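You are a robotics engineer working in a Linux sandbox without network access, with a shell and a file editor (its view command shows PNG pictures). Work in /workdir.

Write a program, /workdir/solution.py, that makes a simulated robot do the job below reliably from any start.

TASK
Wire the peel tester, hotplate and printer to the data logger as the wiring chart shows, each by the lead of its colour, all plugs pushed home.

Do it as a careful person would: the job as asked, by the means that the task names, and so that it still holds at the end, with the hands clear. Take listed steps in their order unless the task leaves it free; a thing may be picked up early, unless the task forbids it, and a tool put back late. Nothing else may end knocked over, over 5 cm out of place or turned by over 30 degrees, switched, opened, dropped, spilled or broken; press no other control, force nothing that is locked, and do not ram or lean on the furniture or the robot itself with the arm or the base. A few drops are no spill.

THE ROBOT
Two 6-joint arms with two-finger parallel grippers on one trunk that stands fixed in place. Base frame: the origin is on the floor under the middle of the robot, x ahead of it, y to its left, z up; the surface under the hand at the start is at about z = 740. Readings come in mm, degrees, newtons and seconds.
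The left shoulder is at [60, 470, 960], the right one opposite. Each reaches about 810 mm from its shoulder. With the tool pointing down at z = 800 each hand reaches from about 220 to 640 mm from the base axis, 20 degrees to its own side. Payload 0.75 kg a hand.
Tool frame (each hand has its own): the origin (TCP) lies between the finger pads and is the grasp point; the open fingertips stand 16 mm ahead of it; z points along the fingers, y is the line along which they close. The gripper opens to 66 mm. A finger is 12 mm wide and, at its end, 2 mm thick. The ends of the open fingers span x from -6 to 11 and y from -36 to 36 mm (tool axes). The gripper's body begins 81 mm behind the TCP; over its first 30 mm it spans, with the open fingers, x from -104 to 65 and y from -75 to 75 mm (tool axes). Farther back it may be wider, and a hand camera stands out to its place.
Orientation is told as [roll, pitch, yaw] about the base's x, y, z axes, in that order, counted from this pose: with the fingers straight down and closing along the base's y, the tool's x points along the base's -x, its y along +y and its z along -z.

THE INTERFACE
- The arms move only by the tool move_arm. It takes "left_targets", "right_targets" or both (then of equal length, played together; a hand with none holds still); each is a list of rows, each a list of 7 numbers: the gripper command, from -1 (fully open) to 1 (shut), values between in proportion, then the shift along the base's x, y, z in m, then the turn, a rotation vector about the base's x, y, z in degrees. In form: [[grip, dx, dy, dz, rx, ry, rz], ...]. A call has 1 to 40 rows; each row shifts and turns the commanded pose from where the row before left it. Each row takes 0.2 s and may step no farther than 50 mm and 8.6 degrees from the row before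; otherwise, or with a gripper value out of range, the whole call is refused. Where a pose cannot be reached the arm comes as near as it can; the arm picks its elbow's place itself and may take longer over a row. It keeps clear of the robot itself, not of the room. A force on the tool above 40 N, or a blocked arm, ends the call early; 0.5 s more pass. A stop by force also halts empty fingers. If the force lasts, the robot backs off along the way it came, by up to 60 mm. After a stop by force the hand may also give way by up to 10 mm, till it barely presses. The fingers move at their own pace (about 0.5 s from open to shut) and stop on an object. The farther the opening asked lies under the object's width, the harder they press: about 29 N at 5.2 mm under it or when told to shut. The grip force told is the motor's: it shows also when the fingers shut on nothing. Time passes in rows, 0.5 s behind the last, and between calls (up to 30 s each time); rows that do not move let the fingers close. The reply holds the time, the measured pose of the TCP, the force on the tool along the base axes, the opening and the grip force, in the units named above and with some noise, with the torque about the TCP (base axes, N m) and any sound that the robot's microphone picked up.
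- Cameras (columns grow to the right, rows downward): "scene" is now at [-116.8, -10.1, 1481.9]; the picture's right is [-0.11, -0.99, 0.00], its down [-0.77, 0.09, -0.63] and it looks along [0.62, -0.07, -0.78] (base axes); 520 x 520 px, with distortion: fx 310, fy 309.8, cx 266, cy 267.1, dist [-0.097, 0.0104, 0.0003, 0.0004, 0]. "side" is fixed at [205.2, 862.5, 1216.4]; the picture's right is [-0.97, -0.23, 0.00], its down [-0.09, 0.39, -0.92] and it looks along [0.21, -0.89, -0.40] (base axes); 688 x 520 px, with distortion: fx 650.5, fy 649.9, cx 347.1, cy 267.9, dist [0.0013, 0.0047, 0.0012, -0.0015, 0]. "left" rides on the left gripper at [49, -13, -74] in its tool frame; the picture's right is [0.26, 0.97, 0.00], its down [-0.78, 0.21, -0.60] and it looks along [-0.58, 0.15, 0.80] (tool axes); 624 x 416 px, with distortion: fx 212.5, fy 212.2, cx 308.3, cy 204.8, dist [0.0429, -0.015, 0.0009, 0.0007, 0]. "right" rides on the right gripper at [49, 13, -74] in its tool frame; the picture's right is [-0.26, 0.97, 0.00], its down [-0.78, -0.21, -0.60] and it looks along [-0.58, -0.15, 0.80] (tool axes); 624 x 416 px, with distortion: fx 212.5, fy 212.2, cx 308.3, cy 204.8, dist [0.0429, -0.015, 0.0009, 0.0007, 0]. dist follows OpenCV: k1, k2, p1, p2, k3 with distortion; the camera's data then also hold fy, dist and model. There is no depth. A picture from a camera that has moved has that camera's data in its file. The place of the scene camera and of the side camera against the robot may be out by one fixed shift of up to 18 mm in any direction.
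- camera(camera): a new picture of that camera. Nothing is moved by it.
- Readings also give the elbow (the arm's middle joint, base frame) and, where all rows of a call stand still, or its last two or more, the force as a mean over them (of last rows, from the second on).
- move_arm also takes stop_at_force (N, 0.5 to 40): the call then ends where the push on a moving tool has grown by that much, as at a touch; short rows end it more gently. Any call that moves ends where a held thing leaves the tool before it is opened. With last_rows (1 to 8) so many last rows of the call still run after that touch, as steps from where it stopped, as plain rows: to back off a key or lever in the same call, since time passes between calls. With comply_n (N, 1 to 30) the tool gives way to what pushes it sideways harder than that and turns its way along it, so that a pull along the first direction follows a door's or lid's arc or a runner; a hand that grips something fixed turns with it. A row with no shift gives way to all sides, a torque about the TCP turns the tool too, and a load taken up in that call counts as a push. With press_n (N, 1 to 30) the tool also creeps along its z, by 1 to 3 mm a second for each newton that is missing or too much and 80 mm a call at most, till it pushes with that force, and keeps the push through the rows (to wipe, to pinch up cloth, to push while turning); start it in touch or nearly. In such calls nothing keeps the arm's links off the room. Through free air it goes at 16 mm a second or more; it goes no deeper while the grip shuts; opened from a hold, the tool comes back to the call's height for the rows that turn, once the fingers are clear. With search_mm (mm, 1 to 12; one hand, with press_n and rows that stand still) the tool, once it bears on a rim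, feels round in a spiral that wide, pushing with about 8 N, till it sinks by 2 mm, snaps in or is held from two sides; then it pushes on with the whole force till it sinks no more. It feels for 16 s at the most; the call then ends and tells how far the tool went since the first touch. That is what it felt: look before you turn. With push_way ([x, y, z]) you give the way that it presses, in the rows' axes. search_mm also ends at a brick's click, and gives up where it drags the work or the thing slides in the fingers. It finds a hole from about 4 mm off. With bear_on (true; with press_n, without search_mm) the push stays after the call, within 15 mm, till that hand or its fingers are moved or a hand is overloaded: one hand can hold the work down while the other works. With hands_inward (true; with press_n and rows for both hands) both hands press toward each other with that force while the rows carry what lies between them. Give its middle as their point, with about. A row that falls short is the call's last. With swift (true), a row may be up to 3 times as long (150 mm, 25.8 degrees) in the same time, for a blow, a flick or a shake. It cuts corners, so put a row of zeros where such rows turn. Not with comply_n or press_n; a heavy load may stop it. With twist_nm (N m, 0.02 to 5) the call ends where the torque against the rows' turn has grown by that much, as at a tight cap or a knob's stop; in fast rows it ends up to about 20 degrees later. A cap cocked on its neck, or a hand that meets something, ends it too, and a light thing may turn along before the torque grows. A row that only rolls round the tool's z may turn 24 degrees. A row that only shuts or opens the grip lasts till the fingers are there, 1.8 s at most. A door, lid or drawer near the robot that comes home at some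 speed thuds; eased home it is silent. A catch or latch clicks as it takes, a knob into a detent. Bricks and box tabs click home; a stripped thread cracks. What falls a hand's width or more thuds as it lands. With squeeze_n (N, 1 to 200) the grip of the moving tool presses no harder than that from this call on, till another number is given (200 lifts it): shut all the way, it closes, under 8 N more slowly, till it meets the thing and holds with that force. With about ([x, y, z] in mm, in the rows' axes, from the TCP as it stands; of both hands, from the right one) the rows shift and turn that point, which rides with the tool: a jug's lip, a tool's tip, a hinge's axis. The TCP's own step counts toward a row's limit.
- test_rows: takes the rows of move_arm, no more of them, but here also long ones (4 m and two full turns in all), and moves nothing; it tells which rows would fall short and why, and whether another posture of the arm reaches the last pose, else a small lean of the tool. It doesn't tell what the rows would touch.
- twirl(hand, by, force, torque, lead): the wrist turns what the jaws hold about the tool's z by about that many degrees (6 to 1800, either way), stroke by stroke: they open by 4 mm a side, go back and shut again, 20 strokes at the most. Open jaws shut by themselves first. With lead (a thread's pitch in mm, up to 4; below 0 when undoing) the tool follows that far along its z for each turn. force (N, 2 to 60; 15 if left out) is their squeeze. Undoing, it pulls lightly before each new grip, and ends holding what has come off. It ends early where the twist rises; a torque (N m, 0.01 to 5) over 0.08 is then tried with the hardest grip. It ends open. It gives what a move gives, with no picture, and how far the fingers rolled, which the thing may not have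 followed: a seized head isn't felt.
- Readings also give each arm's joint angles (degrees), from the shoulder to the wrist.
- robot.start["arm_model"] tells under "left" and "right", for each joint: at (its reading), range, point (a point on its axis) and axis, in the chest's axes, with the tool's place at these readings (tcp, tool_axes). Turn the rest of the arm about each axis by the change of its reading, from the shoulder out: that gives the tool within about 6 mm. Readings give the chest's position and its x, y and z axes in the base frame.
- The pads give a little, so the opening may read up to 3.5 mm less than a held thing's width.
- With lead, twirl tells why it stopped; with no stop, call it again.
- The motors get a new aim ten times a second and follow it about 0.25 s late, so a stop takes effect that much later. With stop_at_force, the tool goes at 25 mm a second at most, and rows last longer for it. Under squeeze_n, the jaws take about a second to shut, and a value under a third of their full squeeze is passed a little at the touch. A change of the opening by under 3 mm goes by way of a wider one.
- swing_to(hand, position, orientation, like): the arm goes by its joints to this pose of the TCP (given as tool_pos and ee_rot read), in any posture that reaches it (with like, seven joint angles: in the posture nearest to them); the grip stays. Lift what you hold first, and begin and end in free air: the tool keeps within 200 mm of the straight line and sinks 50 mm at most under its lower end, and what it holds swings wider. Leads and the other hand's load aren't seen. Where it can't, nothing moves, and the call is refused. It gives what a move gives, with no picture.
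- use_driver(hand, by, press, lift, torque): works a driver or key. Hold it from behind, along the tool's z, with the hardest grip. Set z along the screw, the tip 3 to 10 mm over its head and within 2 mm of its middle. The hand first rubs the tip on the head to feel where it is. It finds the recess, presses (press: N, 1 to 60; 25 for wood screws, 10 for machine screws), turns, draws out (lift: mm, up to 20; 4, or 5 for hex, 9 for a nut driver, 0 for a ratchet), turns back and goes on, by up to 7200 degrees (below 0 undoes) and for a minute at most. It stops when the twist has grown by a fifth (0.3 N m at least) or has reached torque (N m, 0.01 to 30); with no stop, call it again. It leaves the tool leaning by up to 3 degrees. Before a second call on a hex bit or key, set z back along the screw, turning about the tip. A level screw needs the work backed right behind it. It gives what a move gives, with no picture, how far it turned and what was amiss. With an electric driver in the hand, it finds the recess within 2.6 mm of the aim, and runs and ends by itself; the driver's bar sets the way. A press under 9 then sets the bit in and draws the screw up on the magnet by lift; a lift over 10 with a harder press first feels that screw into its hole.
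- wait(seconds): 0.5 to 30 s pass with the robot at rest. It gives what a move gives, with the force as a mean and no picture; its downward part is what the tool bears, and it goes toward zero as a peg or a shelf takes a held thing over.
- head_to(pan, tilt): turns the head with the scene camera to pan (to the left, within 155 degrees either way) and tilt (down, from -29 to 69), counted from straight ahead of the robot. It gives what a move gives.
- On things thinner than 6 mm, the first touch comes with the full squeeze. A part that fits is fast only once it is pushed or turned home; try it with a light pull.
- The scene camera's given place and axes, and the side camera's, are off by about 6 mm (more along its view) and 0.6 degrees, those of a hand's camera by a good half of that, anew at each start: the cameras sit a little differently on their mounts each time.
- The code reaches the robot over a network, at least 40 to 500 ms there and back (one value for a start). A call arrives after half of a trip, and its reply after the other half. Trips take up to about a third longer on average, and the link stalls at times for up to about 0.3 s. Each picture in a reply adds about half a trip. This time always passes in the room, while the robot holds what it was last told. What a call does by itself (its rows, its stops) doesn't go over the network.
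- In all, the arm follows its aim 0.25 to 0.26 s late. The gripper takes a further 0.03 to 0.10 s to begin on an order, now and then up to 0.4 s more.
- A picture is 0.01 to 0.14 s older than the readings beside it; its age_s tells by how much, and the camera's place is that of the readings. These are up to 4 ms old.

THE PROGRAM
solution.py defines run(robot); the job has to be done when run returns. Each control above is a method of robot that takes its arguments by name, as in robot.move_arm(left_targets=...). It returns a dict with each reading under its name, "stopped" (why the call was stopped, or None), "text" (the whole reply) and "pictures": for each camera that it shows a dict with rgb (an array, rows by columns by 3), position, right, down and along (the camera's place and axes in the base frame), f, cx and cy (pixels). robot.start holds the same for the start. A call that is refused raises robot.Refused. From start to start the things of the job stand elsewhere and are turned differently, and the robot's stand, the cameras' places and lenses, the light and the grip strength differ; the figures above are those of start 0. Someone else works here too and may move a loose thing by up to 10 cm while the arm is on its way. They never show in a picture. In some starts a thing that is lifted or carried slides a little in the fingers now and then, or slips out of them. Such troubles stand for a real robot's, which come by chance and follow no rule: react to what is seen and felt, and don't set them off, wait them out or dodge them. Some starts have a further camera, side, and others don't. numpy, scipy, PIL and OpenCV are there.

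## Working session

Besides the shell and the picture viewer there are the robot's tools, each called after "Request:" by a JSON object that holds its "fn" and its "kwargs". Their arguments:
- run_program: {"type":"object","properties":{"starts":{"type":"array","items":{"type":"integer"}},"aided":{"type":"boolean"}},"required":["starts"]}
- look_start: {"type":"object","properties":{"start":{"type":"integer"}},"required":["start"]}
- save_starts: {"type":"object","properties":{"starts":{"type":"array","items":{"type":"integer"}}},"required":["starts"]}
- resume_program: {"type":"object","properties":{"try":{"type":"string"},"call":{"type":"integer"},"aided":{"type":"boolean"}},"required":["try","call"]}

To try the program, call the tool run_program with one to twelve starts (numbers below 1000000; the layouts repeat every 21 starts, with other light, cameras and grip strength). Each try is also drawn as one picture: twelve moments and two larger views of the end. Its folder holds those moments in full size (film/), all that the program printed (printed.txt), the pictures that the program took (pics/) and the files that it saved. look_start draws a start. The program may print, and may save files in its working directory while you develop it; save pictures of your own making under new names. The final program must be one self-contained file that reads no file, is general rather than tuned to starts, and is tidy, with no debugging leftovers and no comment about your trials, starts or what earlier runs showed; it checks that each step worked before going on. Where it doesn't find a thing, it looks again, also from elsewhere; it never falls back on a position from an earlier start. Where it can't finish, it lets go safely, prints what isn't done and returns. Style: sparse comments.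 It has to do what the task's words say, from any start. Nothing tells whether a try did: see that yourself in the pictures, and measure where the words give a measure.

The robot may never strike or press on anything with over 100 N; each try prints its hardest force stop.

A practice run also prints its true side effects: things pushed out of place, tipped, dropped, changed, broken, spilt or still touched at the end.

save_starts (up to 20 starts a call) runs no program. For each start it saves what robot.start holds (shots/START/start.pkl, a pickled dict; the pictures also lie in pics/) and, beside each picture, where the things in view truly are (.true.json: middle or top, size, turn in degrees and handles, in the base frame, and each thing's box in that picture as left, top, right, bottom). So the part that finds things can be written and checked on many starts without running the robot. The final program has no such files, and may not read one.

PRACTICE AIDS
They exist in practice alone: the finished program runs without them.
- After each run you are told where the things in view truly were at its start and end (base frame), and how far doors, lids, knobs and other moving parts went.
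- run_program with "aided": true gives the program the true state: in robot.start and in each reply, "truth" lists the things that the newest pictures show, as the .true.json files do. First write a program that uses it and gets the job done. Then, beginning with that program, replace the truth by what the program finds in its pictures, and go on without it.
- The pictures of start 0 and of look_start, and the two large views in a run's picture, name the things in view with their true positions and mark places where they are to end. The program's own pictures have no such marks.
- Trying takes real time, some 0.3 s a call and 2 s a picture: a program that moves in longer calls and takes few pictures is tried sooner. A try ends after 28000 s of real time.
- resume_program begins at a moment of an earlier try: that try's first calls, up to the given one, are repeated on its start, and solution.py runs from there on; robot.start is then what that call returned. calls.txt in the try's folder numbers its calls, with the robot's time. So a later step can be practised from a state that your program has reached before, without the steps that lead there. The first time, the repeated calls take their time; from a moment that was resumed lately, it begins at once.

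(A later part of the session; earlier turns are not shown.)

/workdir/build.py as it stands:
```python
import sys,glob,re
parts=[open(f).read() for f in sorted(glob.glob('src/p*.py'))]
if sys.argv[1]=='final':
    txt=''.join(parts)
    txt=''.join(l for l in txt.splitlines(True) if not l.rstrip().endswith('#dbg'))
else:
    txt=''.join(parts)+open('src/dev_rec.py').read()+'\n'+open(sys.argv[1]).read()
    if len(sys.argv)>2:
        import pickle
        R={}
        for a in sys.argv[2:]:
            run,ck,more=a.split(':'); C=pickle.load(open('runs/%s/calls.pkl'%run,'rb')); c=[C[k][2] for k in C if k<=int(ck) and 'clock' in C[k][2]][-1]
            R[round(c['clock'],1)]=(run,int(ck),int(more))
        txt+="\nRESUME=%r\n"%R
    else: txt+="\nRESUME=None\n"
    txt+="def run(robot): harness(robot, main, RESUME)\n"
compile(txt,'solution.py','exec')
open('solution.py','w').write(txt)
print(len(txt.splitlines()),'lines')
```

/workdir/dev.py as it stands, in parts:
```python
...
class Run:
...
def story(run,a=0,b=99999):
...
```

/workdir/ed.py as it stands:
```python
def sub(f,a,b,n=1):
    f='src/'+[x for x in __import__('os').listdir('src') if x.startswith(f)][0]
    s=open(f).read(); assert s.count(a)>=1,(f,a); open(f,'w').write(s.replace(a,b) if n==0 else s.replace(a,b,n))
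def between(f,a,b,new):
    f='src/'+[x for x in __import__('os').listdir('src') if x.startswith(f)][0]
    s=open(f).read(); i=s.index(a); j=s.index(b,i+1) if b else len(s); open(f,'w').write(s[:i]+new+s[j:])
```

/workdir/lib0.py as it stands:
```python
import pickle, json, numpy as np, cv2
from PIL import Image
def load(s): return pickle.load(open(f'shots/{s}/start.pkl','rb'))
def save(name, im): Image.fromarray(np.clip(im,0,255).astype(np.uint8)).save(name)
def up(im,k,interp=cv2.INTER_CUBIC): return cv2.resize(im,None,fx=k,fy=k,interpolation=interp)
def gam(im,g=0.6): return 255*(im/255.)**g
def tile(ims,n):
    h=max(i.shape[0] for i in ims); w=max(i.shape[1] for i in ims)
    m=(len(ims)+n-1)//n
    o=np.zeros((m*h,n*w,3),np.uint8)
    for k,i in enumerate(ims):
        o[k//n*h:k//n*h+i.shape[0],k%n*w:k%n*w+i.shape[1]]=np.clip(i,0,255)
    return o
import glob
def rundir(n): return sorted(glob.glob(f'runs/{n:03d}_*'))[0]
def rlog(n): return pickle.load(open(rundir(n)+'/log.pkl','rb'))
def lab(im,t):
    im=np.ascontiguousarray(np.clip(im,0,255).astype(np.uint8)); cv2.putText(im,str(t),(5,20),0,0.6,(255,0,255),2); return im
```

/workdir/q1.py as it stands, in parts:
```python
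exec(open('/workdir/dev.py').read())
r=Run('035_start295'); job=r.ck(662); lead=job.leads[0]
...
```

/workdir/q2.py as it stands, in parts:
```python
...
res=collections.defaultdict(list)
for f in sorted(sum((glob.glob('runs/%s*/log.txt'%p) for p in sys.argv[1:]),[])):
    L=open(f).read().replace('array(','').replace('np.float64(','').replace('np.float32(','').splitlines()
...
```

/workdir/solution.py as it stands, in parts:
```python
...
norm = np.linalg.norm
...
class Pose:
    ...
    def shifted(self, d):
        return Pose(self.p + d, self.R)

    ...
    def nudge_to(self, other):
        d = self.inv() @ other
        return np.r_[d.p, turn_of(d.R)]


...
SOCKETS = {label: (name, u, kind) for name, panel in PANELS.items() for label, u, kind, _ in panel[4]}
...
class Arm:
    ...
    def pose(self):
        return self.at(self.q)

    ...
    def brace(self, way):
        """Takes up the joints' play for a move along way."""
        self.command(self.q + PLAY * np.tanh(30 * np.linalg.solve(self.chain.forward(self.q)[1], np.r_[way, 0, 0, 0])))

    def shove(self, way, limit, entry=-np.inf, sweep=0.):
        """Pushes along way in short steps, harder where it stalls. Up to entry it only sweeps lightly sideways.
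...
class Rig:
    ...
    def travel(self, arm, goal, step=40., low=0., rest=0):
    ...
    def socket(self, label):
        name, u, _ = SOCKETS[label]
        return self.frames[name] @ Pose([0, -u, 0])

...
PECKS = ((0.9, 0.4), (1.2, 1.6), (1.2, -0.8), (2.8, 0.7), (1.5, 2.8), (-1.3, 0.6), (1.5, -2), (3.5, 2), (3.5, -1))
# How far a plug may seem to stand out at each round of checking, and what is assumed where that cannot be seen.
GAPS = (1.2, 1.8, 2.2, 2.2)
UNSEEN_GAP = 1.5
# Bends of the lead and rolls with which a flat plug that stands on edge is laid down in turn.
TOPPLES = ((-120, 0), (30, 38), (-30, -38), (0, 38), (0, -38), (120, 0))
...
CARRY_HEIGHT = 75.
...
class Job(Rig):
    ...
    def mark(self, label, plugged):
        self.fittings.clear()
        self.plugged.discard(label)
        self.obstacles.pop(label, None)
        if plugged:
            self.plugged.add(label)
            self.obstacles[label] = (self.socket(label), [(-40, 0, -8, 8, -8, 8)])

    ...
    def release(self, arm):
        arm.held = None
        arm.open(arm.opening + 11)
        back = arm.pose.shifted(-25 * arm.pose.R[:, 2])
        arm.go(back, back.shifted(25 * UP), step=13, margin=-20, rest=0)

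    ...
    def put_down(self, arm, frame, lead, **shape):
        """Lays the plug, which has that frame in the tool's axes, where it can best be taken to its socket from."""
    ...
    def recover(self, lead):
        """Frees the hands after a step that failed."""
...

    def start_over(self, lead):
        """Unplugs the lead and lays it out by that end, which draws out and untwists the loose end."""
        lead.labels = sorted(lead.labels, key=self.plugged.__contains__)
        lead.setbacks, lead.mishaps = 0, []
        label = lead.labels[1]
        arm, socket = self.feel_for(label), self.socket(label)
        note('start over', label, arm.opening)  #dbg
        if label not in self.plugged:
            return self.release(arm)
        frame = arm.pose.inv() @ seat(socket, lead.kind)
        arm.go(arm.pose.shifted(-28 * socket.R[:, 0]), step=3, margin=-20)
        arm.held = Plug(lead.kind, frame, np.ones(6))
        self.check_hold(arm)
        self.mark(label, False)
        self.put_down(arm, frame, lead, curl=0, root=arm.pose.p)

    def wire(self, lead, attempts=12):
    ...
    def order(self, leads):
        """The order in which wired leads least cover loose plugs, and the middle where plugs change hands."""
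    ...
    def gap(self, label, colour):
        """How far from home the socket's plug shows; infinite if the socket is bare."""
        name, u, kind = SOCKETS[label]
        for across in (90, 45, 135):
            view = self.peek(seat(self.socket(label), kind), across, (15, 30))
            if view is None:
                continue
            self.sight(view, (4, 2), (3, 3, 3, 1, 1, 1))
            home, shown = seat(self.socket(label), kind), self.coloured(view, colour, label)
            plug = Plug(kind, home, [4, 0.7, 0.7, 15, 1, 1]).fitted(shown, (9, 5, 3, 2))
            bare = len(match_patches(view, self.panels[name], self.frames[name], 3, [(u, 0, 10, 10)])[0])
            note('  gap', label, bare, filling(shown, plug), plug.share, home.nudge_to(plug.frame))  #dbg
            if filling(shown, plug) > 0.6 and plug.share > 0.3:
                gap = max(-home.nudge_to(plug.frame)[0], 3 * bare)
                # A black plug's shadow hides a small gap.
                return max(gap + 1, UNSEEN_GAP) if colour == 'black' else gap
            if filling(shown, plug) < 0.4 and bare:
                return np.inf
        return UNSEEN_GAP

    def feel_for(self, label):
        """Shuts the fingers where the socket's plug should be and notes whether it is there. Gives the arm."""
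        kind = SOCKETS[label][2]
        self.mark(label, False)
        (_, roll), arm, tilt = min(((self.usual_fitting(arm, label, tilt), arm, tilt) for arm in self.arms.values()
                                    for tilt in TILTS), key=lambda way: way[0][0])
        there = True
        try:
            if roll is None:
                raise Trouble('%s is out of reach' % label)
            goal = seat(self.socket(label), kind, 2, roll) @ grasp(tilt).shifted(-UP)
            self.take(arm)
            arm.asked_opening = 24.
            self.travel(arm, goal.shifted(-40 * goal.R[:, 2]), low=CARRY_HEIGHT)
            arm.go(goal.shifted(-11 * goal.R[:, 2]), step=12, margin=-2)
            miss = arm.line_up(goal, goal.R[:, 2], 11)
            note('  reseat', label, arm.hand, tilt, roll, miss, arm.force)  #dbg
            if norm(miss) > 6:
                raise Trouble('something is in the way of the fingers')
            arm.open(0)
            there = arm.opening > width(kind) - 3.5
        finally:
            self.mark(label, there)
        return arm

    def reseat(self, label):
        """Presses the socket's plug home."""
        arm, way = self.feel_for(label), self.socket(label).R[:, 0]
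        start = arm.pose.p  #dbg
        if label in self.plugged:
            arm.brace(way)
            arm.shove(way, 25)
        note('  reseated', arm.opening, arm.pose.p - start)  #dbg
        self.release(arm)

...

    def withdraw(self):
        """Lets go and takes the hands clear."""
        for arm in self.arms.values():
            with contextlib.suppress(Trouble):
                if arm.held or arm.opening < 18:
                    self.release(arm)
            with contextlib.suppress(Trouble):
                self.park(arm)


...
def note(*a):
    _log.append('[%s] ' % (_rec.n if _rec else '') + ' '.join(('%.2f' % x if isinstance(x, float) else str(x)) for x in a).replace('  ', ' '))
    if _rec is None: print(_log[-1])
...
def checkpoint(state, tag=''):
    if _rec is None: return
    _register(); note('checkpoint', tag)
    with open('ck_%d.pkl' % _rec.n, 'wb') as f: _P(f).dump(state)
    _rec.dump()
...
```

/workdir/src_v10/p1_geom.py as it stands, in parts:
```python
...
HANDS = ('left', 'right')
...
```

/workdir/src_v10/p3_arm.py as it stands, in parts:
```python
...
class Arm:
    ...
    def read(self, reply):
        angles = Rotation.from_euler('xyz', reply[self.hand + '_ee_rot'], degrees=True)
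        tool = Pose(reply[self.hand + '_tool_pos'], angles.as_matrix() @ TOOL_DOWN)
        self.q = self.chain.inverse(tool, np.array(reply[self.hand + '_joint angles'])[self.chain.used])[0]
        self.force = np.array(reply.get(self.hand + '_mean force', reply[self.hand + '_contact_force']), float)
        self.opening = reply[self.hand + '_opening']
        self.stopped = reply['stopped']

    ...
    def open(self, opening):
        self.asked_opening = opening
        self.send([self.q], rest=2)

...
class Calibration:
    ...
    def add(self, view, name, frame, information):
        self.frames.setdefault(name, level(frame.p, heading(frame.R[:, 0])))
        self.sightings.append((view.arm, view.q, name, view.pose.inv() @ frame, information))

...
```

Request:
{"fn": "run_program", "kwargs": {"starts": [316,335,328,329,331,332,317,319,323,315,330,318]}}

```text
start 316: the program ran to its end; ended at 1172 s after 710 calls; force stops 0; side effects: none; picture: runs/038_start316/film.png
truly, at the start (base frame, mm): red lead middle [470.0, 255.0, 744.0]; red plug middle [444.0, 401.0, 746.0], turned 3.0 degrees; red plug middle [484.0, 404.0, 746.0], turned 3.0 degrees; blue lead middle [286.0, -138.0, 742.0]; blue plug middle [273.0, -289.0, 746.0], turned -177.0 degrees; blue plug middle [313.0, -287.0, 746.0], turned -177.0 degrees; black lead middle [398.0, 169.0, 743.0]; black plug middle [457.0, 306.0, 746.0], turned -29.0 degrees; black plug middle [492.0, 285.0, 746.0], turned -28.0 degrees; yellow lead middle [369.0, 207.0, 744.0]; yellow plug middle [339.0, 355.0, 746.0], turned 4.0 degrees; yellow plug middle [378.0, 359.0, 746.0], turned 4.0 degrees; orange lead middle [484.0, -212.0, 742.0]; orange plug middle [460.0, -354.0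, 746.0], turned 167.0 degrees; orange plug middle [499.0, -363.0, 746.0], turned 167.0 degrees; green lead middle [350.0, -131.0, 742.0]
truly, at the end (base frame, mm): red lead middle [470.0, 153.0, 754.0]; red plug middle [523.0, 330.0, 776.0], turned -89.0 degrees; red plug middle [523.0, 63.0, 776.0], turned -90.0 degrees; blue lead middle [414.0, 226.0, 761.0]; blue plug middle [523.0, 270.0, 776.0], turned -90.0 degrees; blue plug middle [523.0, 105.0, 776.0], turned 90.0 degrees; black lead middle [453.0, 72.0, 756.0]; black plug middle [521.0, 210.0, 776.0], turned -89.0 degrees; black plug middle [521.0, -20.0, 776.0], turned -92.0 degrees; yellow lead middle [421.0, -45.0, 763.0]; yellow plug middle [522.0, 21.0, 776.0], turned -90.0 degrees; yellow plug middle [523.0, -198.0, 776.0], turned -144.0 degrees; orange lead middle [387.0, -160.0, 756.0]; orange plug middle [520.0, -261.0, 776.0], turned -93.0 degrees; orange plug middle [521.0, -63.0, 776.0], turned -90.0 degrees; green lead middle [390.0, -239.0, 757.0]
first round 599 missing []
stress TRAVEL pull [9, 11, 12, 4]
missing []

start 335: the program ran to its end; ended at 1414 s after 778 calls; force stops 0; side effects: none; picture: runs/038_start335/film.png
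truly, at the start (base frame, mm): red lead middle [491.0, 319.0, 743.0]; red plug middle [455.0, 461.0, 746.0], turned 14.0 degrees; red plug middle [494.0, 471.0, 746.0], turned 14.0 degrees; blue lead middle [354.0, -17.0, 742.0]; blue plug middle [274.0, -146.0, 746.0], turned 156.0 degrees; blue plug middle [311.0, -163.0, 746.0], turned 156.0 degrees; black lead middle [393.0, 218.0, 742.0]; black plug middle [439.0, 360.0, 746.0], turned -26.0 degrees; black plug middle [475.0, 343.0, 746.0], turned -26.0 degrees; yellow lead middle [267.0, 248.0, 742.0]; yellow plug middle [255.0, 399.0, 746.0], turned -3.0 degrees; yellow plug middle [295.0, 397.0, 746.0], turned -3.0 degrees; orange lead middle [476.0, -40.0, 742.0]; orange plug middle [457.0, -183.0, 746.0], turned 169.0 degrees; orange plug middle [496.0, -190.0, 746.0], turned 169.0 degrees; green lead middle [341.0, -141.0, 746.0]
truly, at the end (base frame, mm): red lead middle [411.0, 273.0, 753.0]; red plug middle [523.0, 429.0, 776.0], turned -88.0 degrees; red plug middle [523.0, 163.0, 776.0], turned -90.0 degrees; blue lead middle [450.0, 194.0, 763.0]; blue plug middle [522.0, 205.0, 776.0], turned -89.0 degrees; blue plug middle [523.0, 369.0, 776.0], turned 91.0 degrees; black lead middle [440.0, 212.0, 758.0]; black plug middle [521.0, 310.0, 776.0], turned -89.0 degrees; black plug middle [521.0, 80.0, 776.0], turned -92.0 degrees; yellow lead middle [434.0, 22.0, 768.0]; yellow plug middle [523.0, -98.0, 776.0], turned 87.0 degrees; yellow plug middle [523.0, 121.0, 776.0], turned 91.0 degrees; orange lead middle [416.0, -50.0, 754.0]; orange plug middle [521.0, -162.0, 776.0], turned -91.0 degrees; orange plug middle [521.0, 37.0, 776.0], turned -88.0 degrees; green lead middle [442.0, -66.0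, 763.0]
first round 622 missing []
stress PROBE pull [9, 12, 8, 9, 7, 2]
missing []

start 328: the program ran to its end; ended at 1468 s after 900 calls; force stops 0; side effects: lg yellow lead b is still touched; picture: runs/038_start328/film.png
truly, at the start (base frame, mm): red lead middle [368.0, 115.0, 743.0]; red plug middle [352.0, 267.0, 746.0], turned -2.0 degrees; red plug middle [395.0, 263.0, 746.0], turned -5.0 degrees; blue lead middle [343.0, -207.0, 742.0]; blue plug middle [267.0, -349.0, 746.0], turned 156.0 degrees; blue plug middle [309.0, -345.0, 746.0], turned 152.0 degrees; black lead middle [493.0, 157.0, 742.0]; black plug middle [461.0, 303.0, 746.0], turned 5.0 degrees; black plug middle [501.0, 307.0, 746.0], turned 5.0 degrees; yellow lead middle [341.0, 225.0, 742.0]; yellow plug middle [377.0, 374.0, 746.0], turned -17.0 degrees; yellow plug middle [413.0, 356.0, 746.0], turned -17.0 degrees; orange lead middle [505.0, -228.0, 742.0]; orange plug middle [460.0, -358.0, 746.0], turned 149.0 degrees; orange plug middle [494.0, -379.0, 746.0], turned 149.0 degrees; green lead middle [396.0, -144.0, 744.0]
truly, at the end (base frame, mm): red lead middle [465.0, 147.0, 764.0]; red plug middle [523.0, 330.0, 776.0], turned -90.0 degrees; red plug middle [523.0, 63.0, 776.0], turned -90.0 degrees; blue lead middle [380.0, 180.0, 757.0]; blue plug middle [523.0, 105.0, 776.0], turned -90.0 degrees; blue plug middle [523.0, 270.0, 776.0], turned -90.0 degrees; black lead middle [466.0, 53.0, 756.0]; black plug middle [521.0, 210.0, 776.0], turned -91.0 degrees; black plug middle [520.0, -20.0, 775.0], turned -94.0 degrees; yellow lead middle [406.0, -104.0, 757.0]; yellow plug middle [521.0, 20.0, 776.0], turned -88.0 degrees;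 yellow plug middle [517.0, -197.0, 779.0], turned 5.0 degrees; orange lead middle [426.0, -138.0, 756.0]; orange plug middle [521.0, -63.0, 776.0], turned -90.0 degrees; orange plug middle [521.0, -262.0, 776.0], turned -90.0 degrees; green lead middle [470.0, -229.0, 767.0]
first round 613 missing []
stress CH 3 pull [3, 10, 13, 11, 12, 6]
^^^^^^^^^^^^^^^^^^^^^
RuntimeError: cap

start 329: the program ran to its end; ended at 1350 s after 717 calls; force stops 0; side effects: none; picture: runs/038_start329/film.png
truly, at the start (base frame, mm): red lead middle [451.0, 162.0, 743.0]; red plug middle [425.0, 311.0, 746.0], turned 3.0 degrees; red plug middle [465.0, 313.0, 746.0], turned 3.0 degrees; blue lead middle [388.0, -353.0, 742.0]; blue plug middle [397.0, -505.0, 746.0], turned -169.0 degrees; blue plug middle [436.0, -497.0, 746.0], turned -169.0 degrees; black lead middle [487.0, 91.0, 742.0]; black plug middle [444.0, 234.0, 746.0], turned 9.0 degrees; black plug middle [483.0, 240.0, 746.0], turned 9.0 degrees; yellow lead middle [320.0, 148.0, 742.0]; yellow plug middle [297.0, 297.0, 746.0], turned 1.0 degrees; yellow plug middle [337.0, 298.0, 746.0], turned 1.0 degrees; orange lead middle [406.0, -170.0, 743.0]; orange plug middle [435.0, -316.0, 746.0], turned -168.0 degrees; orange plug middle [473.0, -303.0, 746.0], turned -161.0 degrees; green lead middle [354.0, -178.0, 744.0]
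truly, at the end (base frame, mm): red lead middle [423.0, 83.0, 758.0]; red plug middle [523.0, 230.0, 776.0], turned -90.0 degrees; red plug middle [523.0, -37.0, 776.0], turned -90.0 degrees; blue lead middle [467.0, -10.0, 762.0]; blue plug middle [523.0, 4.0, 776.0], turned -87.0 degrees; blue plug middle [523.0, 170.0, 776.0], turned -89.0 degrees; black lead middle [445.0, -8.0, 762.0]; black plug middle [521.0, 110.0, 776.0], turned -90.0 degrees; black plug middle [519.0, -122.0, 776.0], turned -87.0 degrees; yellow lead middle [384.0, -186.0, 754.0]; yellow plug middle [523.0, -79.0, 776.0], turned -90.0 degrees; yellow plug middle [523.0, -298.0, 776.0], turned -90.0 degrees; orange lead middle [484.0, -257.0, 775.0]; orange plug middle [521.0, -163.0, 776.0], turned -101.0 degrees; orange plug middle [520.0, -361.0, 777.0], turned 85.0 degrees; green lead middle [473.0, -274.0, 769.0]
first round 612 missing []
stress OUT 2 pull [5, 11, 11, 12, 5, 1]
missing []

start 331: the program ran to its end; ended at 1321 s after 763 calls; force stops 0; side effects: none; picture: runs/038_start331/film.png
truly, at the start (base frame, mm): red lead middle [341.0, 102.0, 742.0]; red plug middle [354.0, 253.0, 746.0], turned -12.0 degrees; red plug middle [393.0, 245.0, 746.0], turned -12.0 degrees; blue lead middle [345.0, -104.0, 743.0]; blue plug middle [277.0, -226.0, 746.0], turned 172.0 degrees; blue plug middle [308.0, -259.0, 746.0], turned 158.0 degrees; black lead middle [472.0, 245.0, 742.0]; black plug middle [455.0, 394.0, 746.0], turned -1.0 degrees; black plug middle [495.0, 393.0, 746.0], turned -1.0 degrees; yellow lead middle [300.0, 292.0, 742.0]; yellow plug middle [365.0, 429.0, 746.0], turned -33.0 degrees; yellow plug middle [399.0, 407.0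, 746.0], turned -33.0 degrees; orange lead middle [411.0, -145.0, 743.0]; orange plug middle [441.0, -292.0, 746.0], turned -159.0 degrees; orange plug middle [478.0, -277.0, 746.0], turned -158.0 degrees; green lead middle [454.0, -219.0, 747.0]
truly, at the end (base frame, mm): red lead middle [392.0, 234.0, 753.0]; red plug middle [523.0, 380.0, 776.0], turned -89.0 degrees; red plug middle [523.0, 113.0, 776.0], turned -90.0 degrees; blue lead middle [449.0, 176.0, 756.0]; blue plug middle [523.0, 320.0, 776.0], turned -89.0 degrees; blue plug middle [523.0, 155.0, 776.0], turned 104.0 degrees; black lead middle [426.0, 133.0, 764.0]; black plug middle [521.0, 260.0, 776.0], turned -90.0 degrees; black plug middle [520.0, 29.0, 776.0], turned -89.0 degrees; yellow lead middle [429.0, 36.0, 768.0]; yellow plug middle [492.0, -147.0, 747.0], turned -135.0 degrees; yellow plug middle [523.0, 71.0, 776.0], turned -88.0 degrees; orange lead middle [450.0, -32.0, 758.0]; orange plug middle [521.0, -13.0, 776.0], turned -90.0 degrees; orange plug middle [520.0, -210.0, 776.0], turned -94.0 degrees; green lead middle [447.0, -126.0, 760.0]
first round 645 missing []
stress PROBE pull [7, 8, 10, 14, 5, 1]
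missing []

start 332: the program ran to its end; ended at 1326 s after 820 calls; force stops 0; side effects: none; picture: runs/038_start332/film.png
truly, at the start (base frame, mm): red lead middle [351.0, 217.0, 743.0]; red plug middle [388.0, 362.0, 746.0], turned -21.0 degrees; red plug middle [425.0, 347.0, 746.0], turned -21.0 degrees; blue lead middle [313.0, -273.0, 742.0]; blue plug middle [298.0, -424.0, 746.0], turned -178.0 degrees; blue plug middle [338.0, -423.0, 746.0], turned -178.0 degrees; black lead middle [355.0, 90.0, 742.0]; black plug middle [388.0, 236.0, 746.0], turned -21.0 degrees; black plug middle [426.0, 221.0, 746.0], turned -21.0 degrees; yellow lead middle [240.0, 77.0, 742.0]; yellow plug middle [206.0, 225.0, 746.0], turned 5.0 degrees; yellow plug middle [246.0, 229.0, 746.0], turned 5.0 degrees; orange lead middle [397.0, -108.0, 742.0]; orange plug middle [364.0, -254.0, 747.0], turned 175.0 degrees; orange plug middle [404.0, -257.0, 746.0], turned 175.0 degrees; green lead middle [369.0, -277.0, 745.0]
truly, at the end (base frame, mm): red lead middle [343.0, 192.0, 760.0]; red plug middle [473.0, 330.0, 776.0], turned -90.0 degrees; red plug middle [473.0, 63.0, 776.0], turned -90.0 degrees; blue lead middle [373.0, 152.0, 762.0]; blue plug middle [473.0, 270.0, 776.0], turned -90.0 degrees; blue plug middle [471.0, 105.0, 776.0], turned -96.0 degrees; black lead middle [340.0, 103.0, 755.0]; black plug middle [470.0, 210.0, 775.0], turned -89.0 degrees; black plug middle [471.0, -21.0, 776.0], turned -91.0 degrees; yellow lead middle [338.0, -80.0, 754.0]; yellow plug middle [473.0, 21.0, 776.0], turned -90.0 degrees; yellow plug middle [472.0, -198.0, 776.0], turned -90.0 degrees; orange lead middle [332.0, -168.0, 757.0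]; orange plug middle [471.0, -262.0, 776.0], turned -91.0 degrees; orange plug middle [471.0, -63.0, 776.0], turned -90.0 degrees; green lead middle [349.0, -258.0, 757.0]
first round 667 missing []
stress CH 1 pull [6, 10, 12, 13, 5]
missing []

start 317: the program ran to its end; ended at 1616 s after 810 calls; force stops 0; side effects: none; picture: runs/038_start317/film.png
truly, at the start (base frame, mm): red lead middle [411.0, 200.0, 744.0]; red plug middle [446.0, 347.0, 746.0], turned -14.0 degrees; red plug middle [483.0, 333.0, 746.0], turned -24.0 degrees; blue lead middle [370.0, -330.0, 742.0]; blue plug middle [357.0, -463.0, 746.0], turned 154.0 degrees; blue plug middle [393.0, -481.0, 746.0], turned 154.0 degrees; black lead middle [497.0, 70.0, 742.0]; black plug middle [452.0, 206.0, 746.0], turned 24.0 degrees; black plug middle [488.0, 222.0, 746.0], turned 24.0 degrees; yellow lead middle [340.0, 137.0, 744.0]; yellow plug middle [316.0, 286.0, 746.0], turned 3.0 degrees; yellow plug middle [353.0, 287.0, 746.0], turned -5.0 degrees; orange lead middle [459.0, -136.0, 742.0]; orange plug middle [423.0, -273.0, 747.0], turned 157.0 degrees; orange plug middle [460.0, -288.0, 746.0], turned 157.0 degrees; green lead middle [392.0, -247.0, 742.0]
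truly, at the end (base frame, mm): red lead middle [469.0, 129.0, 763.0]; red plug middle [495.0, 19.0, 755.0], turned -54.0 degrees; red plug middle [523.0, 280.0, 776.0], turned 91.0 degrees; blue lead middle [382.0, 128.0, 754.0]; blue plug middle [523.0, 55.0, 776.0], turned -90.0 degrees; blue plug middle [523.0, 220.0, 776.0], turned -90.0 degrees; black lead middle [402.0, 8.0, 752.0]; black plug middle [521.0, 160.0, 776.0], turned -89.0 degrees; black plug middle [520.0, -71.0, 777.0], turned -91.0 degrees; yellow lead middle [448.0, -60.0, 768.0]; yellow plug middle [523.0, -29.0, 776.0], turned 89.0 degrees; yellow plug middle [523.0, -248.0, 776.0], turned 89.0 degrees; orange lead middle [385.0, -225.0, 754.0]; orange plug middle [521.0, -312.0, 776.0], turned -91.0 degrees; orange plug middle [521.0, -113.0, 776.0], turned -90.0 degrees; green lead middle [396.0, -299.0, 756.0]
first round 669 missing []
stress CH 2 pull [7, 10, 10, 10, 6, 6, 4]
missing []

start 319: the program ran to its end; ended at 917 s after 614 calls; force stops 0; side effects: none; picture: runs/038_start319/film.png
truly, at the start (base frame, mm): red lead middle [366.0, 129.0, 742.0]; red plug middle [368.0, 281.0, 746.0], turned -8.0 degrees; red plug middle [408.0, 275.0, 746.0], turned -8.0 degrees; blue lead middle [262.0, -73.0, 742.0]; blue plug middle [294.0, -222.0, 746.0], turned -160.0 degrees; blue plug middle [332.0, -208.0, 746.0], turned -160.0 degrees; black lead middle [458.0, 259.0, 742.0]; black plug middle [435.0, 407.0, 746.0], turned 1.0 degrees; black plug middle [475.0, 408.0, 746.0], turned 1.0 degrees; yellow lead middle [267.0, 294.0, 742.0]; yellow plug middle [311.0, 439.0, 746.0], turned -24.0 degrees; yellow plug middle [347.0, 422.0, 746.0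], turned -24.0 degrees; orange lead middle [415.0, -126.0, 743.0]; orange plug middle [463.0, -269.0, 746.0], turned -157.0 degrees; orange plug middle [492.0, -250.0, 746.0], turned -159.0 degrees; green lead middle [393.0, -125.0, 744.0]
truly, at the end (base frame, mm): red lead middle [390.0, 246.0, 756.0]; red plug middle [523.0, 380.0, 776.0], turned -90.0 degrees; red plug middle [523.0, 113.0, 776.0], turned -90.0 degrees; blue lead middle [422.0, 187.0, 755.0]; blue plug middle [523.0, 155.0, 776.0], turned -90.0 degrees; blue plug middle [523.0, 319.0, 776.0], turned -88.0 degrees; black lead middle [415.0, 150.0, 767.0]; black plug middle [521.0, 260.0, 776.0], turned -90.0 degrees; black plug middle [519.0, 29.0, 776.0], turned -89.0 degrees; yellow lead middle [438.0, -11.0, 768.0]; yellow plug middle [523.0, -148.0, 776.0], turned 36.0 degrees; yellow plug middle [523.0, 71.0, 776.0], turned 90.0 degrees; orange lead middle [395.0, -104.0, 755.0]; orange plug middle [521.0, -13.0, 776.0], turned -89.0 degrees; orange plug middle [521.0, -212.0, 776.0], turned -90.0 degrees; green lead middle [401.0, -158.0, 756.0]
first round 494 missing []
stress PROBE pull [8, 10, 9, 12, 6, 2]
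missing []

start 323: the program ran to its end; ended at 1106 s after 699 calls; force stops 1, the hardest at 40 N; side effects: none; picture: runs/038_start323/film.png
truly, at the start (base frame, mm): red lead middle [303.0, 236.0, 743.0]; red plug middle [384.0, 370.0, 746.0], turned -40.0 degrees; red plug middle [405.0, 338.0, 746.0], turned -32.0 degrees; blue lead middle [374.0, -43.0, 745.0]; blue plug middle [277.0, -162.0, 746.0], turned 155.0 degrees; blue plug middle [315.0, -181.0, 746.0], turned 146.0 degrees; black lead middle [465.0, 122.0, 742.0]; black plug middle [438.0, 269.0, 746.0], turned 3.0 degrees; black plug middle [478.0, 271.0, 746.0], turned 3.0 degrees; yellow lead middle [311.0, 221.0, 744.0]; yellow plug middle [260.0, 367.0, 746.0], turned 19.0 degrees; yellow plug middle [289.0, 365.0, 746.0], turned 17.0 degrees; orange lead middle [423.0, -99.0, 743.0]; orange plug middle [458.0, -244.0, 746.0], turned -158.0 degrees; orange plug middle [496.0, -230.0, 746.0], turned -158.0 degrees; green lead middle [310.0, -176.0, 745.0]
truly, at the end (base frame, mm): red lead middle [448.0, 181.0, 765.0]; red plug middle [523.0, 113.0, 776.0], turned -90.0 degrees; red plug middle [523.0, 380.0, 776.0], turned -89.0 degrees; blue lead middle [442.0, 126.0, 759.0]; blue plug middle [505.0, 285.0, 749.0], turned -144.0 degrees; blue plug middle [523.0, 155.0, 776.0], turned -89.0 degrees; black lead middle [467.0, 127.0, 772.0]; black plug middle [521.0, 29.0, 776.0], turned 90.0 degrees; black plug middle [521.0, 259.0, 776.0], turned 42.0 degrees; yellow lead middle [422.0, 7.0, 779.0]; yellow plug middle [523.0, 71.0, 776.0], turned -90.0 degrees; yellow plug middle [523.0, -148.0, 776.0], turned 89.0 degrees; orange lead middle [414.0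, -64.0, 752.0]; orange plug middle [520.0, -211.0, 776.0], turned -92.0 degrees; orange plug middle [520.0, -14.0, 775.0], turned -87.0 degrees; green lead middle [458.0, -119.0, 764.0]
first round 586 missing []
stress MOTOR pull [9, 10, 13, 4, 0]
missing []

start 315: the program ran to its end; ended at 983 s after 616 calls; force stops 0; side effects: none; picture: runs/038_start315/film.png
truly, at the start (base frame, mm): red lead middle [424.0, 189.0, 743.0]; red plug middle [358.0, 323.0, 746.0], turned 11.0 degrees; red plug middle [391.0, 336.0, 746.0], turned 24.0 degrees; blue lead middle [258.0, -213.0, 742.0]; blue plug middle [267.0, -365.0, 746.0], turned -169.0 degrees; blue plug middle [307.0, -357.0, 746.0], turned -169.0 degrees; black lead middle [431.0, 202.0, 745.0]; black plug middle [435.0, 355.0, 746.0], turned -6.0 degrees; black plug middle [476.0, 341.0, 746.0], turned -4.0 degrees; yellow lead middle [316.0, 112.0, 742.0]; yellow plug middle [265.0, 255.0, 746.0], turned 12.0 degrees; yellow plug middle [304.0, 263.0, 746.0], turned 12.0 degrees; orange lead middle [486.0, -189.0, 742.0]; orange plug middle [457.0, -335.0, 746.0], turned 176.0 degrees; orange plug middle [497.0, -338.0, 746.0], turned 176.0 degrees; green lead middle [418.0, -77.0, 742.0]
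truly, at the end (base frame, mm): red lead middle [393.0, 198.0, 753.0]; red plug middle [523.0, 330.0, 776.0], turned -90.0 degrees; red plug middle [523.0, 63.0, 776.0], turned -90.0 degrees; blue lead middle [432.0, 104.0, 755.0]; blue plug middle [523.0, 105.0, 776.0], turned -89.0 degrees; blue plug middle [523.0, 270.0, 776.0], turned -89.0 degrees; black lead middle [389.0, 79.0, 753.0]; black plug middle [521.0, 210.0, 776.0], turned -89.0 degrees; black plug middle [521.0, -21.0, 776.0], turned -89.0 degrees; yellow lead middle [464.0, -47.0, 768.0]; yellow plug middle [523.0, -198.0, 776.0], turned 89.0 degrees; yellow plug middle [523.0, 20.0, 776.0], turned 92.0 degrees; orange lead middle [387.0, -172.0, 754.0]; orange plug middle [521.0, -262.0, 776.0], turned -90.0 degrees; orange plug middle [521.0, -63.0, 776.0], turned -90.0 degrees; green lead middle [391.0, -239.0, 753.0]
first round 497 missing []
stress PROBE pull [10, 9, 10, 11, 7, 6]
missing []

start 330: the program ran to its end; ended at 1317 s after 739 calls; force stops 0; side effects: none; picture: runs/038_start330/film.png
truly, at the start (base frame, mm): red lead middle [417.0, 273.0, 742.0]; red plug middle [387.0, 421.0, 746.0], turned 7.0 degrees; red plug middle [427.0, 425.0, 746.0], turned 5.0 degrees; blue lead middle [272.0, -59.0, 742.0]; blue plug middle [274.0, -211.0, 746.0], turned -172.0 degrees; blue plug middle [313.0, -205.0, 746.0], turned -172.0 degrees; black lead middle [492.0, 150.0, 742.0]; black plug middle [451.0, 294.0, 746.0], turned 14.0 degrees; black plug middle [488.0, 299.0, 746.0], turned 9.0 degrees; yellow lead middle [317.0, 219.0, 742.0]; yellow plug middle [266.0, 361.0, 746.0], turned 12.0 degrees; yellow plug middle [305.0, 370.0, 746.0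], turned 12.0 degrees; orange lead middle [481.0, 5.0, 745.0]; orange plug middle [437.0, -133.0, 746.0], turned 163.0 degrees; orange plug middle [475.0, -144.0, 746.0], turned 163.0 degrees; green lead middle [429.0, -130.0, 742.0]
truly, at the end (base frame, mm): red lead middle [390.0, 245.0, 756.0]; red plug middle [523.0, 380.0, 776.0], turned -90.0 degrees; red plug middle [523.0, 113.0, 776.0], turned -90.0 degrees; blue lead middle [393.0, 246.0, 755.0]; blue plug middle [523.0, 320.0, 776.0], turned -90.0 degrees; blue plug middle [523.0, 155.0, 776.0], turned -90.0 degrees; black lead middle [462.0, 87.0, 754.0]; black plug middle [521.0, 29.0, 776.0], turned -90.0 degrees; black plug middle [521.0, 260.0, 776.0], turned -89.0 degrees; yellow lead middle [384.0, -42.0, 755.0]; yellow plug middle [523.0, 71.0, 776.0], turned -90.0 degrees; yellow plug middle [523.0, -148.0, 776.0], turned -90.0 degrees; orange lead middle [462.0, -83.0, 756.0]; orange plug middle [521.0, -212.0, 776.0], turned -90.0 degrees; orange plug middle [521.0, -13.0, 776.0], turned -90.0 degrees; green lead middle [391.0, -190.0, 754.0]
first round 632 missing []
stress TRAVEL pull [9, 13, 11, 8, 4]
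missing []

start 318: the program ran to its end; ended at 1218 s after 717 calls; force stops 0; side effects: none; picture: runs/038_start318/film.png
truly, at the start (base frame, mm): red lead middle [458.0, 63.0, 742.0]; red plug middle [416.0, 209.0, 746.0], turned 9.0 degrees; red plug middle [455.0, 215.0, 746.0], turned 9.0 degrees; blue lead middle [315.0, -63.0, 743.0]; blue plug middle [286.0, -212.0, 746.0], turned 170.0 degrees; blue plug middle [326.0, -214.0, 746.0], turned -180.0 degrees; black lead middle [470.0, 176.0, 743.0]; black plug middle [434.0, 324.0, 746.0], turned -6.0 degrees; black plug middle [474.0, 319.0, 746.0], turned -6.0 degrees; yellow lead middle [294.0, 168.0, 744.0]; yellow plug middle [258.0, 315.0, 746.0], turned 6.0 degrees; yellow plug middle [297.0, 319.0, 746.0], turned 3.0 degrees; orange lead middle [399.0, -67.0, 742.0]; orange plug middle [422.0, -214.0, 746.0], turned -169.0 degrees; orange plug middle [460.0, -205.0, 746.0], turned -159.0 degrees; green lead middle [278.0, -221.0, 743.0]
truly, at the end (base frame, mm): red lead middle [412.0, 193.0, 756.0]; red plug middle [522.0, 63.0, 776.0], turned -90.0 degrees; red plug middle [523.0, 330.0, 776.0], turned -90.0 degrees; blue lead middle [428.0, 110.0, 759.0]; blue plug middle [523.0, 104.0, 776.0], turned -88.0 degrees; blue plug middle [522.0, 270.0, 776.0], turned -89.0 degrees; black lead middle [476.0, 46.0, 754.0]; black plug middle [520.0, 210.0, 775.0], turned 91.0 degrees; black plug middle [520.0, -21.0, 775.0], turned -92.0 degrees; yellow lead middle [452.0, -75.0, 767.0]; yellow plug middle [523.0, 21.0, 776.0], turned -90.0 degrees; yellow plug middle [523.0, -198.0, 776.0], turned -90.0 degrees; orange lead middle [384.0, -165.0, 752.0]; orange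 plug middle [521.0, -262.0, 776.0], turned -90.0 degrees; orange plug middle [521.0, -63.0, 776.0], turned -90.0 degrees; green lead middle [459.0, -158.0, 768.0]
first round 531 missing []
stress CH 2 pull [10, 10, 14, 13, 8, 4]
missing []
```

```bash
cd /workdir && cat > hard.py <<'E'
exec(open('/workdir/dev.py').read())
import io,contextlib,re
tot=0;N=0
def short(t): return re.sub(r'T:(\w{1,14})\S*',r'T:\1',t).replace('T:fingers_did_no','x').replace('pinch','p')
for pat in sys.argv[1:]:
  for d in sorted(glob.glob('runs/%s*'%pat)):
    b=io.StringIO()
    with contextlib.redirect_stdout(b): story(d[5:])
    first,_,rest=b.getvalue().partition('missing')
    steps=[s.split() for s in first.split('| ')[1:]]
    by={}
    for s in steps:
        if s[1]!='che': by.setdefault(s[1],[]).append(' '.join(s[:1]+s[2:]))
    n=sum(map(len,by.values())); tot+=n; N+=1
    C=Run(d[5:]).calls
    print(d[5:],'L%d'%(int(d.split('start')[1].split('_')[0])%21),n,''.join('%s%d'%(c[:3],len(v)) for c,v in by.items()),[(k,str(c[2].get('heard') or 'stop')[:4]) for k,c in C.items() if c[2].get('stopped') or 'pop' in str(c[2].get('heard')) or 'thud' in str(c[2].get('heard'))])
    for c,v in by.items():
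        if len(v)>4: print('    ',c,short(' | '.join(v))[:420])
    if '|' in rest: print('     later',short(rest.strip())[:500])
print(tot/N)
E
python3 hard.py 038; python3 hard.py 033 034 | tail -1; python3 q2.py 038
```

```text
038_start315 L0 15 blu3ora2gre2yel3bla2red3 [(509, 'pop'), (519, 'pop')]
     later [] | 513 yel put r T:something_way_ | 535 yel r IN:PROBE | 566 yel r IN:CH3(1)
038_start316 L1 19 bla4red2blu3yel5ora3gre2 [(342, 'thud'), (610, 'pop'), (618, 'pop')]
     yel 302 l> l p3/2.4 put | 323 r p1/2.1 put | 341 r put | 364 r IN:PROBE(1) | 408 l IN:CH3(1)
     later [] | 613 blu put l IN:TRAVEL | 656 blu N> p0/2.1 put | 674 blu l IN:CH1
038_start317 L2 20 bla6blu3ora2gre2yel3red4 [(459, 'thud'), (682, 'pop'), (690, 'pop'), (774, 'pop')]
     bla 45 l> put | 62 r IN:OUT1 | 93 l> put | 111 l put | 129 r> put | 144 l IN:MOTOR
     later [] | 685 red put l IN:CH2(1) | 756 red N> p1/1.8 put T:left_arm_was_s | 776 red l IN:LOAD
038_start318 L3 15 bla2red2blu3ora2gre3yel3 [(543, 'pop'), (552, 'pop'), (619, 'stop')]
     later [] | 547 red put l IN:CH2 | 588 red l T:left_arm_canno | 596 red l T:left_arm_canno | 604 red N> p4/2.4 put T:left_arm_was_s | 621 red l p9/2.8 put | 640 red l p3/1.8 put | 670 red l IN:LOAD(1)
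038_start319 L4 15 blu3yel3ora2bla2gre2red3 [(506, 'pop'), (516, 'pop')]
     later [] | 510 yel put r IN:PROBE | 552 yel r IN:CH3(1)
038_start323 L8 15 bla2blu3ora2gre3yel3red2 [(595, 'pop'), (605, 'pop'), (658, 'pop')]
     later [] | 600 bla put l IN:MOTOR | 642 bla N> p2/2.4 put T:left_arm_was_s | 662 bla l IN:OUT1
038_start328 L13 19 bla3red4blu3yel3ora3gre3 [(625, 'pop'), (635, 'pop')]
     later [] | 629 yel put l p1/2.3 put | 657 yel l T:yellow_plug_di put | 752 yel r T:no_yellow_plug | 759 yel l p3/2.0 put | 777 yel l p3/2.3 put | 796 yel l IN:CH3(1) | 845 yel r T:fingers_have_n | 862 yel r T:no_yellow_plug | 869 yel r
038_start329 L14 21 blu3ora3gre4yel3bla6red2 [(623, 'pop'), (633, 'pop')]
     bla 414 l> put | 431 r IN:OUT1 | 463 l p13/4.4 x | 480 l p11/5.6 x | 496 l p2/2.8 put | 513 l IN:MOTOR
     later [] | 628 ora put r IN:OUT2 | 667 ora N> p1/2.9 put | 685 ora r IN:HEATER
038_start330 L15 17 bla3blu2ora4gre2yel4red2 [(642, 'pop'), (651, 'pop')]
     later [] | 646 blu put l IN:TRAVEL | 688 blu N> p2/2.5 put | 705 blu l IN:CH1
038_start331 L16 22 blu6ora4gre3yel3bla2red4 [(657, 'pop'), (667, 'pop'), (721, 'pop')]
     blu 45 r> put | 60 l IN:TRAVEL | 96 l p1/4.4 x | 115 l T:something_way_ | 125 l p3/1.8 put | 141 l IN:CH1(4)
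     later [] | 661 yel put r IN:PROBE | 704 yel r> p0/5.4 put T:right_arm_was_ | 725 yel l IN:CH3
038_start332 L17 16 yel4bla3blu3red2ora2gre2 [(678, 'pop'), (687, 'pop'), (736, 'stop')]
     later [] | 682 blu put l IN:CH1 | 723 blu N> p1/2.4 put T:left_arm_was_s | 738 blu N> p0/5.5 put | 756 blu l> T:something_way_ | 766 blu l> put | 783 blu l IN:TRAVEL
038_start335 L20 19 bla2yel3red2blu4ora4gre4 [(542, 'thud'), (633, 'pop'), (643, 'pop'), (644, 'pop')]
     later [] | 637 yel put T:left_arm_was_s put | 653 yel r IN:PROBE(1) | 719 yel l p1/2.0 put | 741 yel l IN:CH3
17.75
19.1
black ? OUT 1 : 4p
black F< MOTOR : 3
black F< OUT 1 : 2 6 2 2 5p 3 6p 2 3 2
blue ? CH 1 : 6p 3 3 9p
blue ? TRAVEL : 3 5p
blue F> TRAVEL : 3 3 3 3 6p
blue N> CH 1 : 4p
green ? NET : 3p 4p 3 4p
green F> NET : 2 2 2 2 2
green N> DATA : 2 3p 3p
orange ? OUT 2 : 2
orange F> HEATER : 3
orange F> OUT 2 : 2 3 2 2 2 4p 2 4p
orange N> HEATER : 4p
orange N> OUT 2 : 6p
red ? CH 2 : 2 4p 4p
red F< CH 2 : 2 2 2 2 2
red N< CH 2 : 3p
red N< LOAD : 7p 9p 3p
yellow ? CH 3 : 6 3
yellow F< PROBE : 3 5 12p 3 4p 6p 4p 7p
yellow N< PROBE : 5p 3p
```

```bash
cd /workdir && python3 - <<'E'
exec(open('/workdir/dev.py').read())
import re
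for run,n in (('038_start315',509),('038_start317',682),('038_start329',623),('038_start335',633)):
    C=Run(run).calls; h=[h for h in HANDS if h+'_targets' in C[n][1]][0]
    print(run,[(round(C[k][2][h+'_tool_pos'][0],1),round(C[k][2][h+'_contact_force'][0]),str(C[k][2].get('heard') or '')[:4]) for k in range(n-8,n+1) if C[k][0]=='move_arm'])
for run,n in (('038_start317',774),('038_start318',619),('038_start323',658),('038_start331',721),('038_start332',736),('038_start335',644)):
    C=Run(run).calls
    for k in range(n-2,n+2):
        if C[k][2].get('stopped'): print(run,k,C[k][2]['stopped'][:130])
g=[]
for f in glob.glob('runs/034*/log.txt'):
    seen=set()
    for m in re.finditer(r'gap ([A-Z]+(?: \d)?) (\d+) (\S+) (\S+) \[(.*?)\]',open(f).read()):
        if m[1] not in seen and m[1] not in('MOTOR','OUT 1'): g.append(-float(m[5].split()[0]))
        seen.add(m[1])
print(len(g),np.percentile(g,[2,10,25,50,75,85,90,95,98]))
E
```

```text
038_start315 [(517.7, -4, ''), (517.9, -8, ''), (517.7, 4, ''), (517.7, 10, ''), (517.2, 9, ''), (514.8, 10, ''), (513.8, 11, ''), (509.1, 7, ''), (505.8, 6, 'pop')]
038_start317 [(492.6, 5, ''), (492.6, 7, ''), (492.2, 10, ''), (491.9, 10, ''), (490.3, 10, ''), (486.6, 6, ''), (484.0, 6, ''), (482.9, 4, ''), (482.5, -2, 'pop')]
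038_start329 [(512.0, -5, ''), (512.2, -5, ''), (512.6, -6, ''), (512.6, 5, ''), (512.5, 5, ''), (512.4, 11, ''), (511.3, 11, ''), (509.9, 12, ''), (503.8, 6, 'pop')]
038_start335 [(515.5, -5, ''), (515.5, -6, ''), (515.4, 6, ''), (515.3, 9, ''), (515.1, 12, ''), (511.7, 8, ''), (510.4, 9, ''), (507.0, 7, ''), (493.4, 2, 'pop')]
038_start317 774 stopped in row 9 (left hand): the arm was blocked; the commanded pose is now the measured one
038_start318 619 stopped in row 4 (left hand): the arm was blocked; the commanded pose is now the measured one
038_start323 658 stopped in row 6 (left hand): the force on the tool passed its limit at 40 N (the readings are from after the stop); the commanded
038_start331 721 stopped in row 4 (right hand): the arm was blocked; the commanded pose is now the measured one
038_start332 736 stopped in row 8 (left hand): the arm was blocked (hand on something outside); the commanded pose is now the measured one
038_start335 644 stopped in row 17 (left hand): the arm was blocked; the commanded pose is now the measured one
120 [-0.38  0.03  0.23  0.48  0.73  0.9   1.01  1.23  1.96]
```

```bash
cd /workdir && cat > edit16.py <<'E'
from ed import *
F='p6'
between(F,"# How far a plug may seem to stand out","# Bends of the lead","GAPS = (1.5, 1.8, 2.2, 2.2)  # how far a plug may seem to stand out at each round of checking\n")
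between(F,"    def start_over(","        arm, socket = self.feel_for",'''    def start_over(self, lead):
        """Unplugs the lead and lays it out by that end, which draws out and untwists the loose end."""
        label = max(lead.labels, key=self.plugged.__contains__)
        loose = (lead.laid + lead.seen + [self.socket(label)])[0].p
        lead.labels = sorted(lead.labels, key=lambda end: -norm(self.socket(end).p - loose))
        lead.setbacks, lead.mishaps = 0, []
''')
sub(F,"self.put_down(arm, frame, lead, curl=0, root=arm.pose.p)","self.put_down(arm, frame, lead, curl=0, root=loose)")
sub(F,"""                gap = max(-home.nudge_to(plug.frame)[0], 3 * bare)
                # A black plug's shadow hides a small gap.
                return max(gap + 1, UNSEEN_GAP) if colour == 'black' else gap
""","""                # A black plug's shadow hides a small gap.
                return max(-home.nudge_to(plug.frame)[0] + (colour == 'black'), 3 * bare)
""")
sub(F,"        return UNSEEN_GAP\n","        return 0.\n")
sub(F,"self.travel(arm, goal.shifted(-40 * goal.R[:, 2]), low=CARRY_HEIGHT)","self.travel(arm, goal.shifted(-40 * goal.R[:, 2]), low=CARRY_HEIGHT + 25)")
between(F,"    def reseat(","    def withdraw(",'''    def press(self, label, lead):
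        """Presses the socket's plug home."""
        try:
            arm, way = self.feel_for(label), self.socket(label).R[:, 0]
            start = arm.pose.p  #dbg
            if label in self.plugged:
                arm.brace(way)
                arm.shove(way, 25)
            note('  reseated', arm.opening, arm.pose.p - start)  #dbg
            self.release(arm)
        except Trouble:
            note('TROUBLE', label, str(sys.exc_info()[1])[:110])  #dbg
            self.recover(lead)

    def filled(self, leads):
        """The sockets that have a plug, from right to left, with their leads."""
        ends = [(label, lead) for lead in leads for label in lead.labels if label in self.plugged]
        return dict(sorted(ends, key=lambda end: self.socket(end[0]).p[1]))

    def check_plugs(self, leads):
        """Looks at every socket and presses home the plugs that stand out, until none does."""
        for limit in GAPS:
            ends = self.filled(leads)
            gaps = {label: self.gap(label, lead.colour) for label, lead in ends.items()}
            self.doubtful = [label for label, gap in gaps.items() if gap > limit]
            if not self.doubtful:
                return
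            for label in self.doubtful:
                if gaps[label] == np.inf:
                    self.mark(label, False)
                else:
                    self.press(label, ends[label])

    def wire_all(self, leads):
        for _ in range(5):
            waiting = list(filter(self.empty, leads))
            while waiting:
                first, *waiting = self.order(waiting)
                note('order', [lead.colour for lead in [first] + waiting])  #dbg
                self.wire(first)
            checkpoint(self, 'check')  #dbg
            if not any(map(self.empty, leads)):
                # Work on one lead tugs at the plugs of the others.
                for label, lead in self.filled(leads).items():
                    self.press(label, lead)
            self.check_plugs(leads)
            note('missing', [label for label in SOCKETS if label not in self.plugged])  #dbg
            if not any(map(self.empty, leads)):
                break

''')
E
python3 edit16.py && python3 build.py final && awk 'length>120' solution.py; ./lg 038_start317 | awk -F'[][]' '$2>=93 && $2<=150' | grep -v "down\|hold" | cut -c1-170; ./lg 038_start328 | awk -F'[][]' '$2>=657 && $2<=750' | grep "push\|hold\|slip\|way" | cut -c1-170
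```

```text
1869 lines
[93] checkpoint black ['MOTOR']
[97] plugs [460. 57. 747.] [([466.8, 56.4, 744.8], [ 3., -3., 115.], 1.15)), ([466.6, 23.9, 746.6], [ -1., -1., -79.], 0.48))]
[97] way left None [466.76 56.39 744.8 ] [ 0. -3. 0.]
[99] above [465.52 55.71 745.09] [ 2.79 0.03 -0. ] 0.81 1.00
[101] above [465.27 54. 746.69] [ 5.48 0.1 -0. ] 0.69 1.00
[101] room 0 [0. 0.] 7 7
[111] checkpoint black ['MOTOR']
[115] plugs [412. 72. 747.] [([419.1, 69.9, 744.7], [ -1., 1., 110.], 1.15)), ([418.9, 35.8, 746.6], [ -1., -1., -79.], 0.55))]
[115] way left MOTOR [419.05 69.86 744.66] [ 0. -15. 0.]
[117] above [417.58 68.55 745.22] [ 6.44 -0.5 0.03] 0.70 1.00
[119] above [417. 68.42 745.03] [ 5.47 -0.31 0.01] 0.61 1.00
[119] room 0 [0. 0.] 7 7
[129] checkpoint black ['MOTOR']
[133] plugs [292. -6. 747.] [([297.1, -9.5, 746.1], [ -0., 3., 119.], 1.02)), ([305.2, -35. , 746.4], [ 5., -3., -62.], 0.58))]
[133] way right None [297.06 -9.45 746.11] [ 0. -15. 0.]
[135] above [297.17 -9.94 746.2 ] [ 2.99 -0.93 0.02] 0.77 1.00
[135] room 0 [0. 0.] 7 7
[144] checkpoint black ['MOTOR']
[148] plugs [390. 54. 747.] [([395.6, 50.8, 745.3], [-3., 2., 94.], 1.21)), ([388.5, 22.1, 747.2], [ 1., 0., -90.], 0.42)), ([389.7, -9.4, 746. ], [ -0., -0., -111.], -0.
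[148] way left MOTOR [395.58 50.81 745.26] [ 0. -15. 0.]
[150] above [394.27 50.1 745.76] [ 5.41 1.5 -0.07] 0.78 1.00
[150] room 0 [0. 0.] 7 7
[661] way left CH 3 [370.96 107.83 746.45] [ 0. -22. 0.]
[668] hold 10.90 [-1.02 -0.28 13.97] [-0.12 -0.28 -0.13 0.71 -0.44 0.07] 0.91 1.00
[671] slip? [ 0.05 -0.94] [-0.65 0.19 -1.2 ] 0.71
[707] push left CH 3 0 False [-3.98 0.64 -0.03] [10.9 -1.05 -1.56] -21 63.69 10.90
[742] push left CH 3 1 False [-4.91 1.16 0.42] [11.24 -1.17 -1.91] -21 67.08 11.00
```

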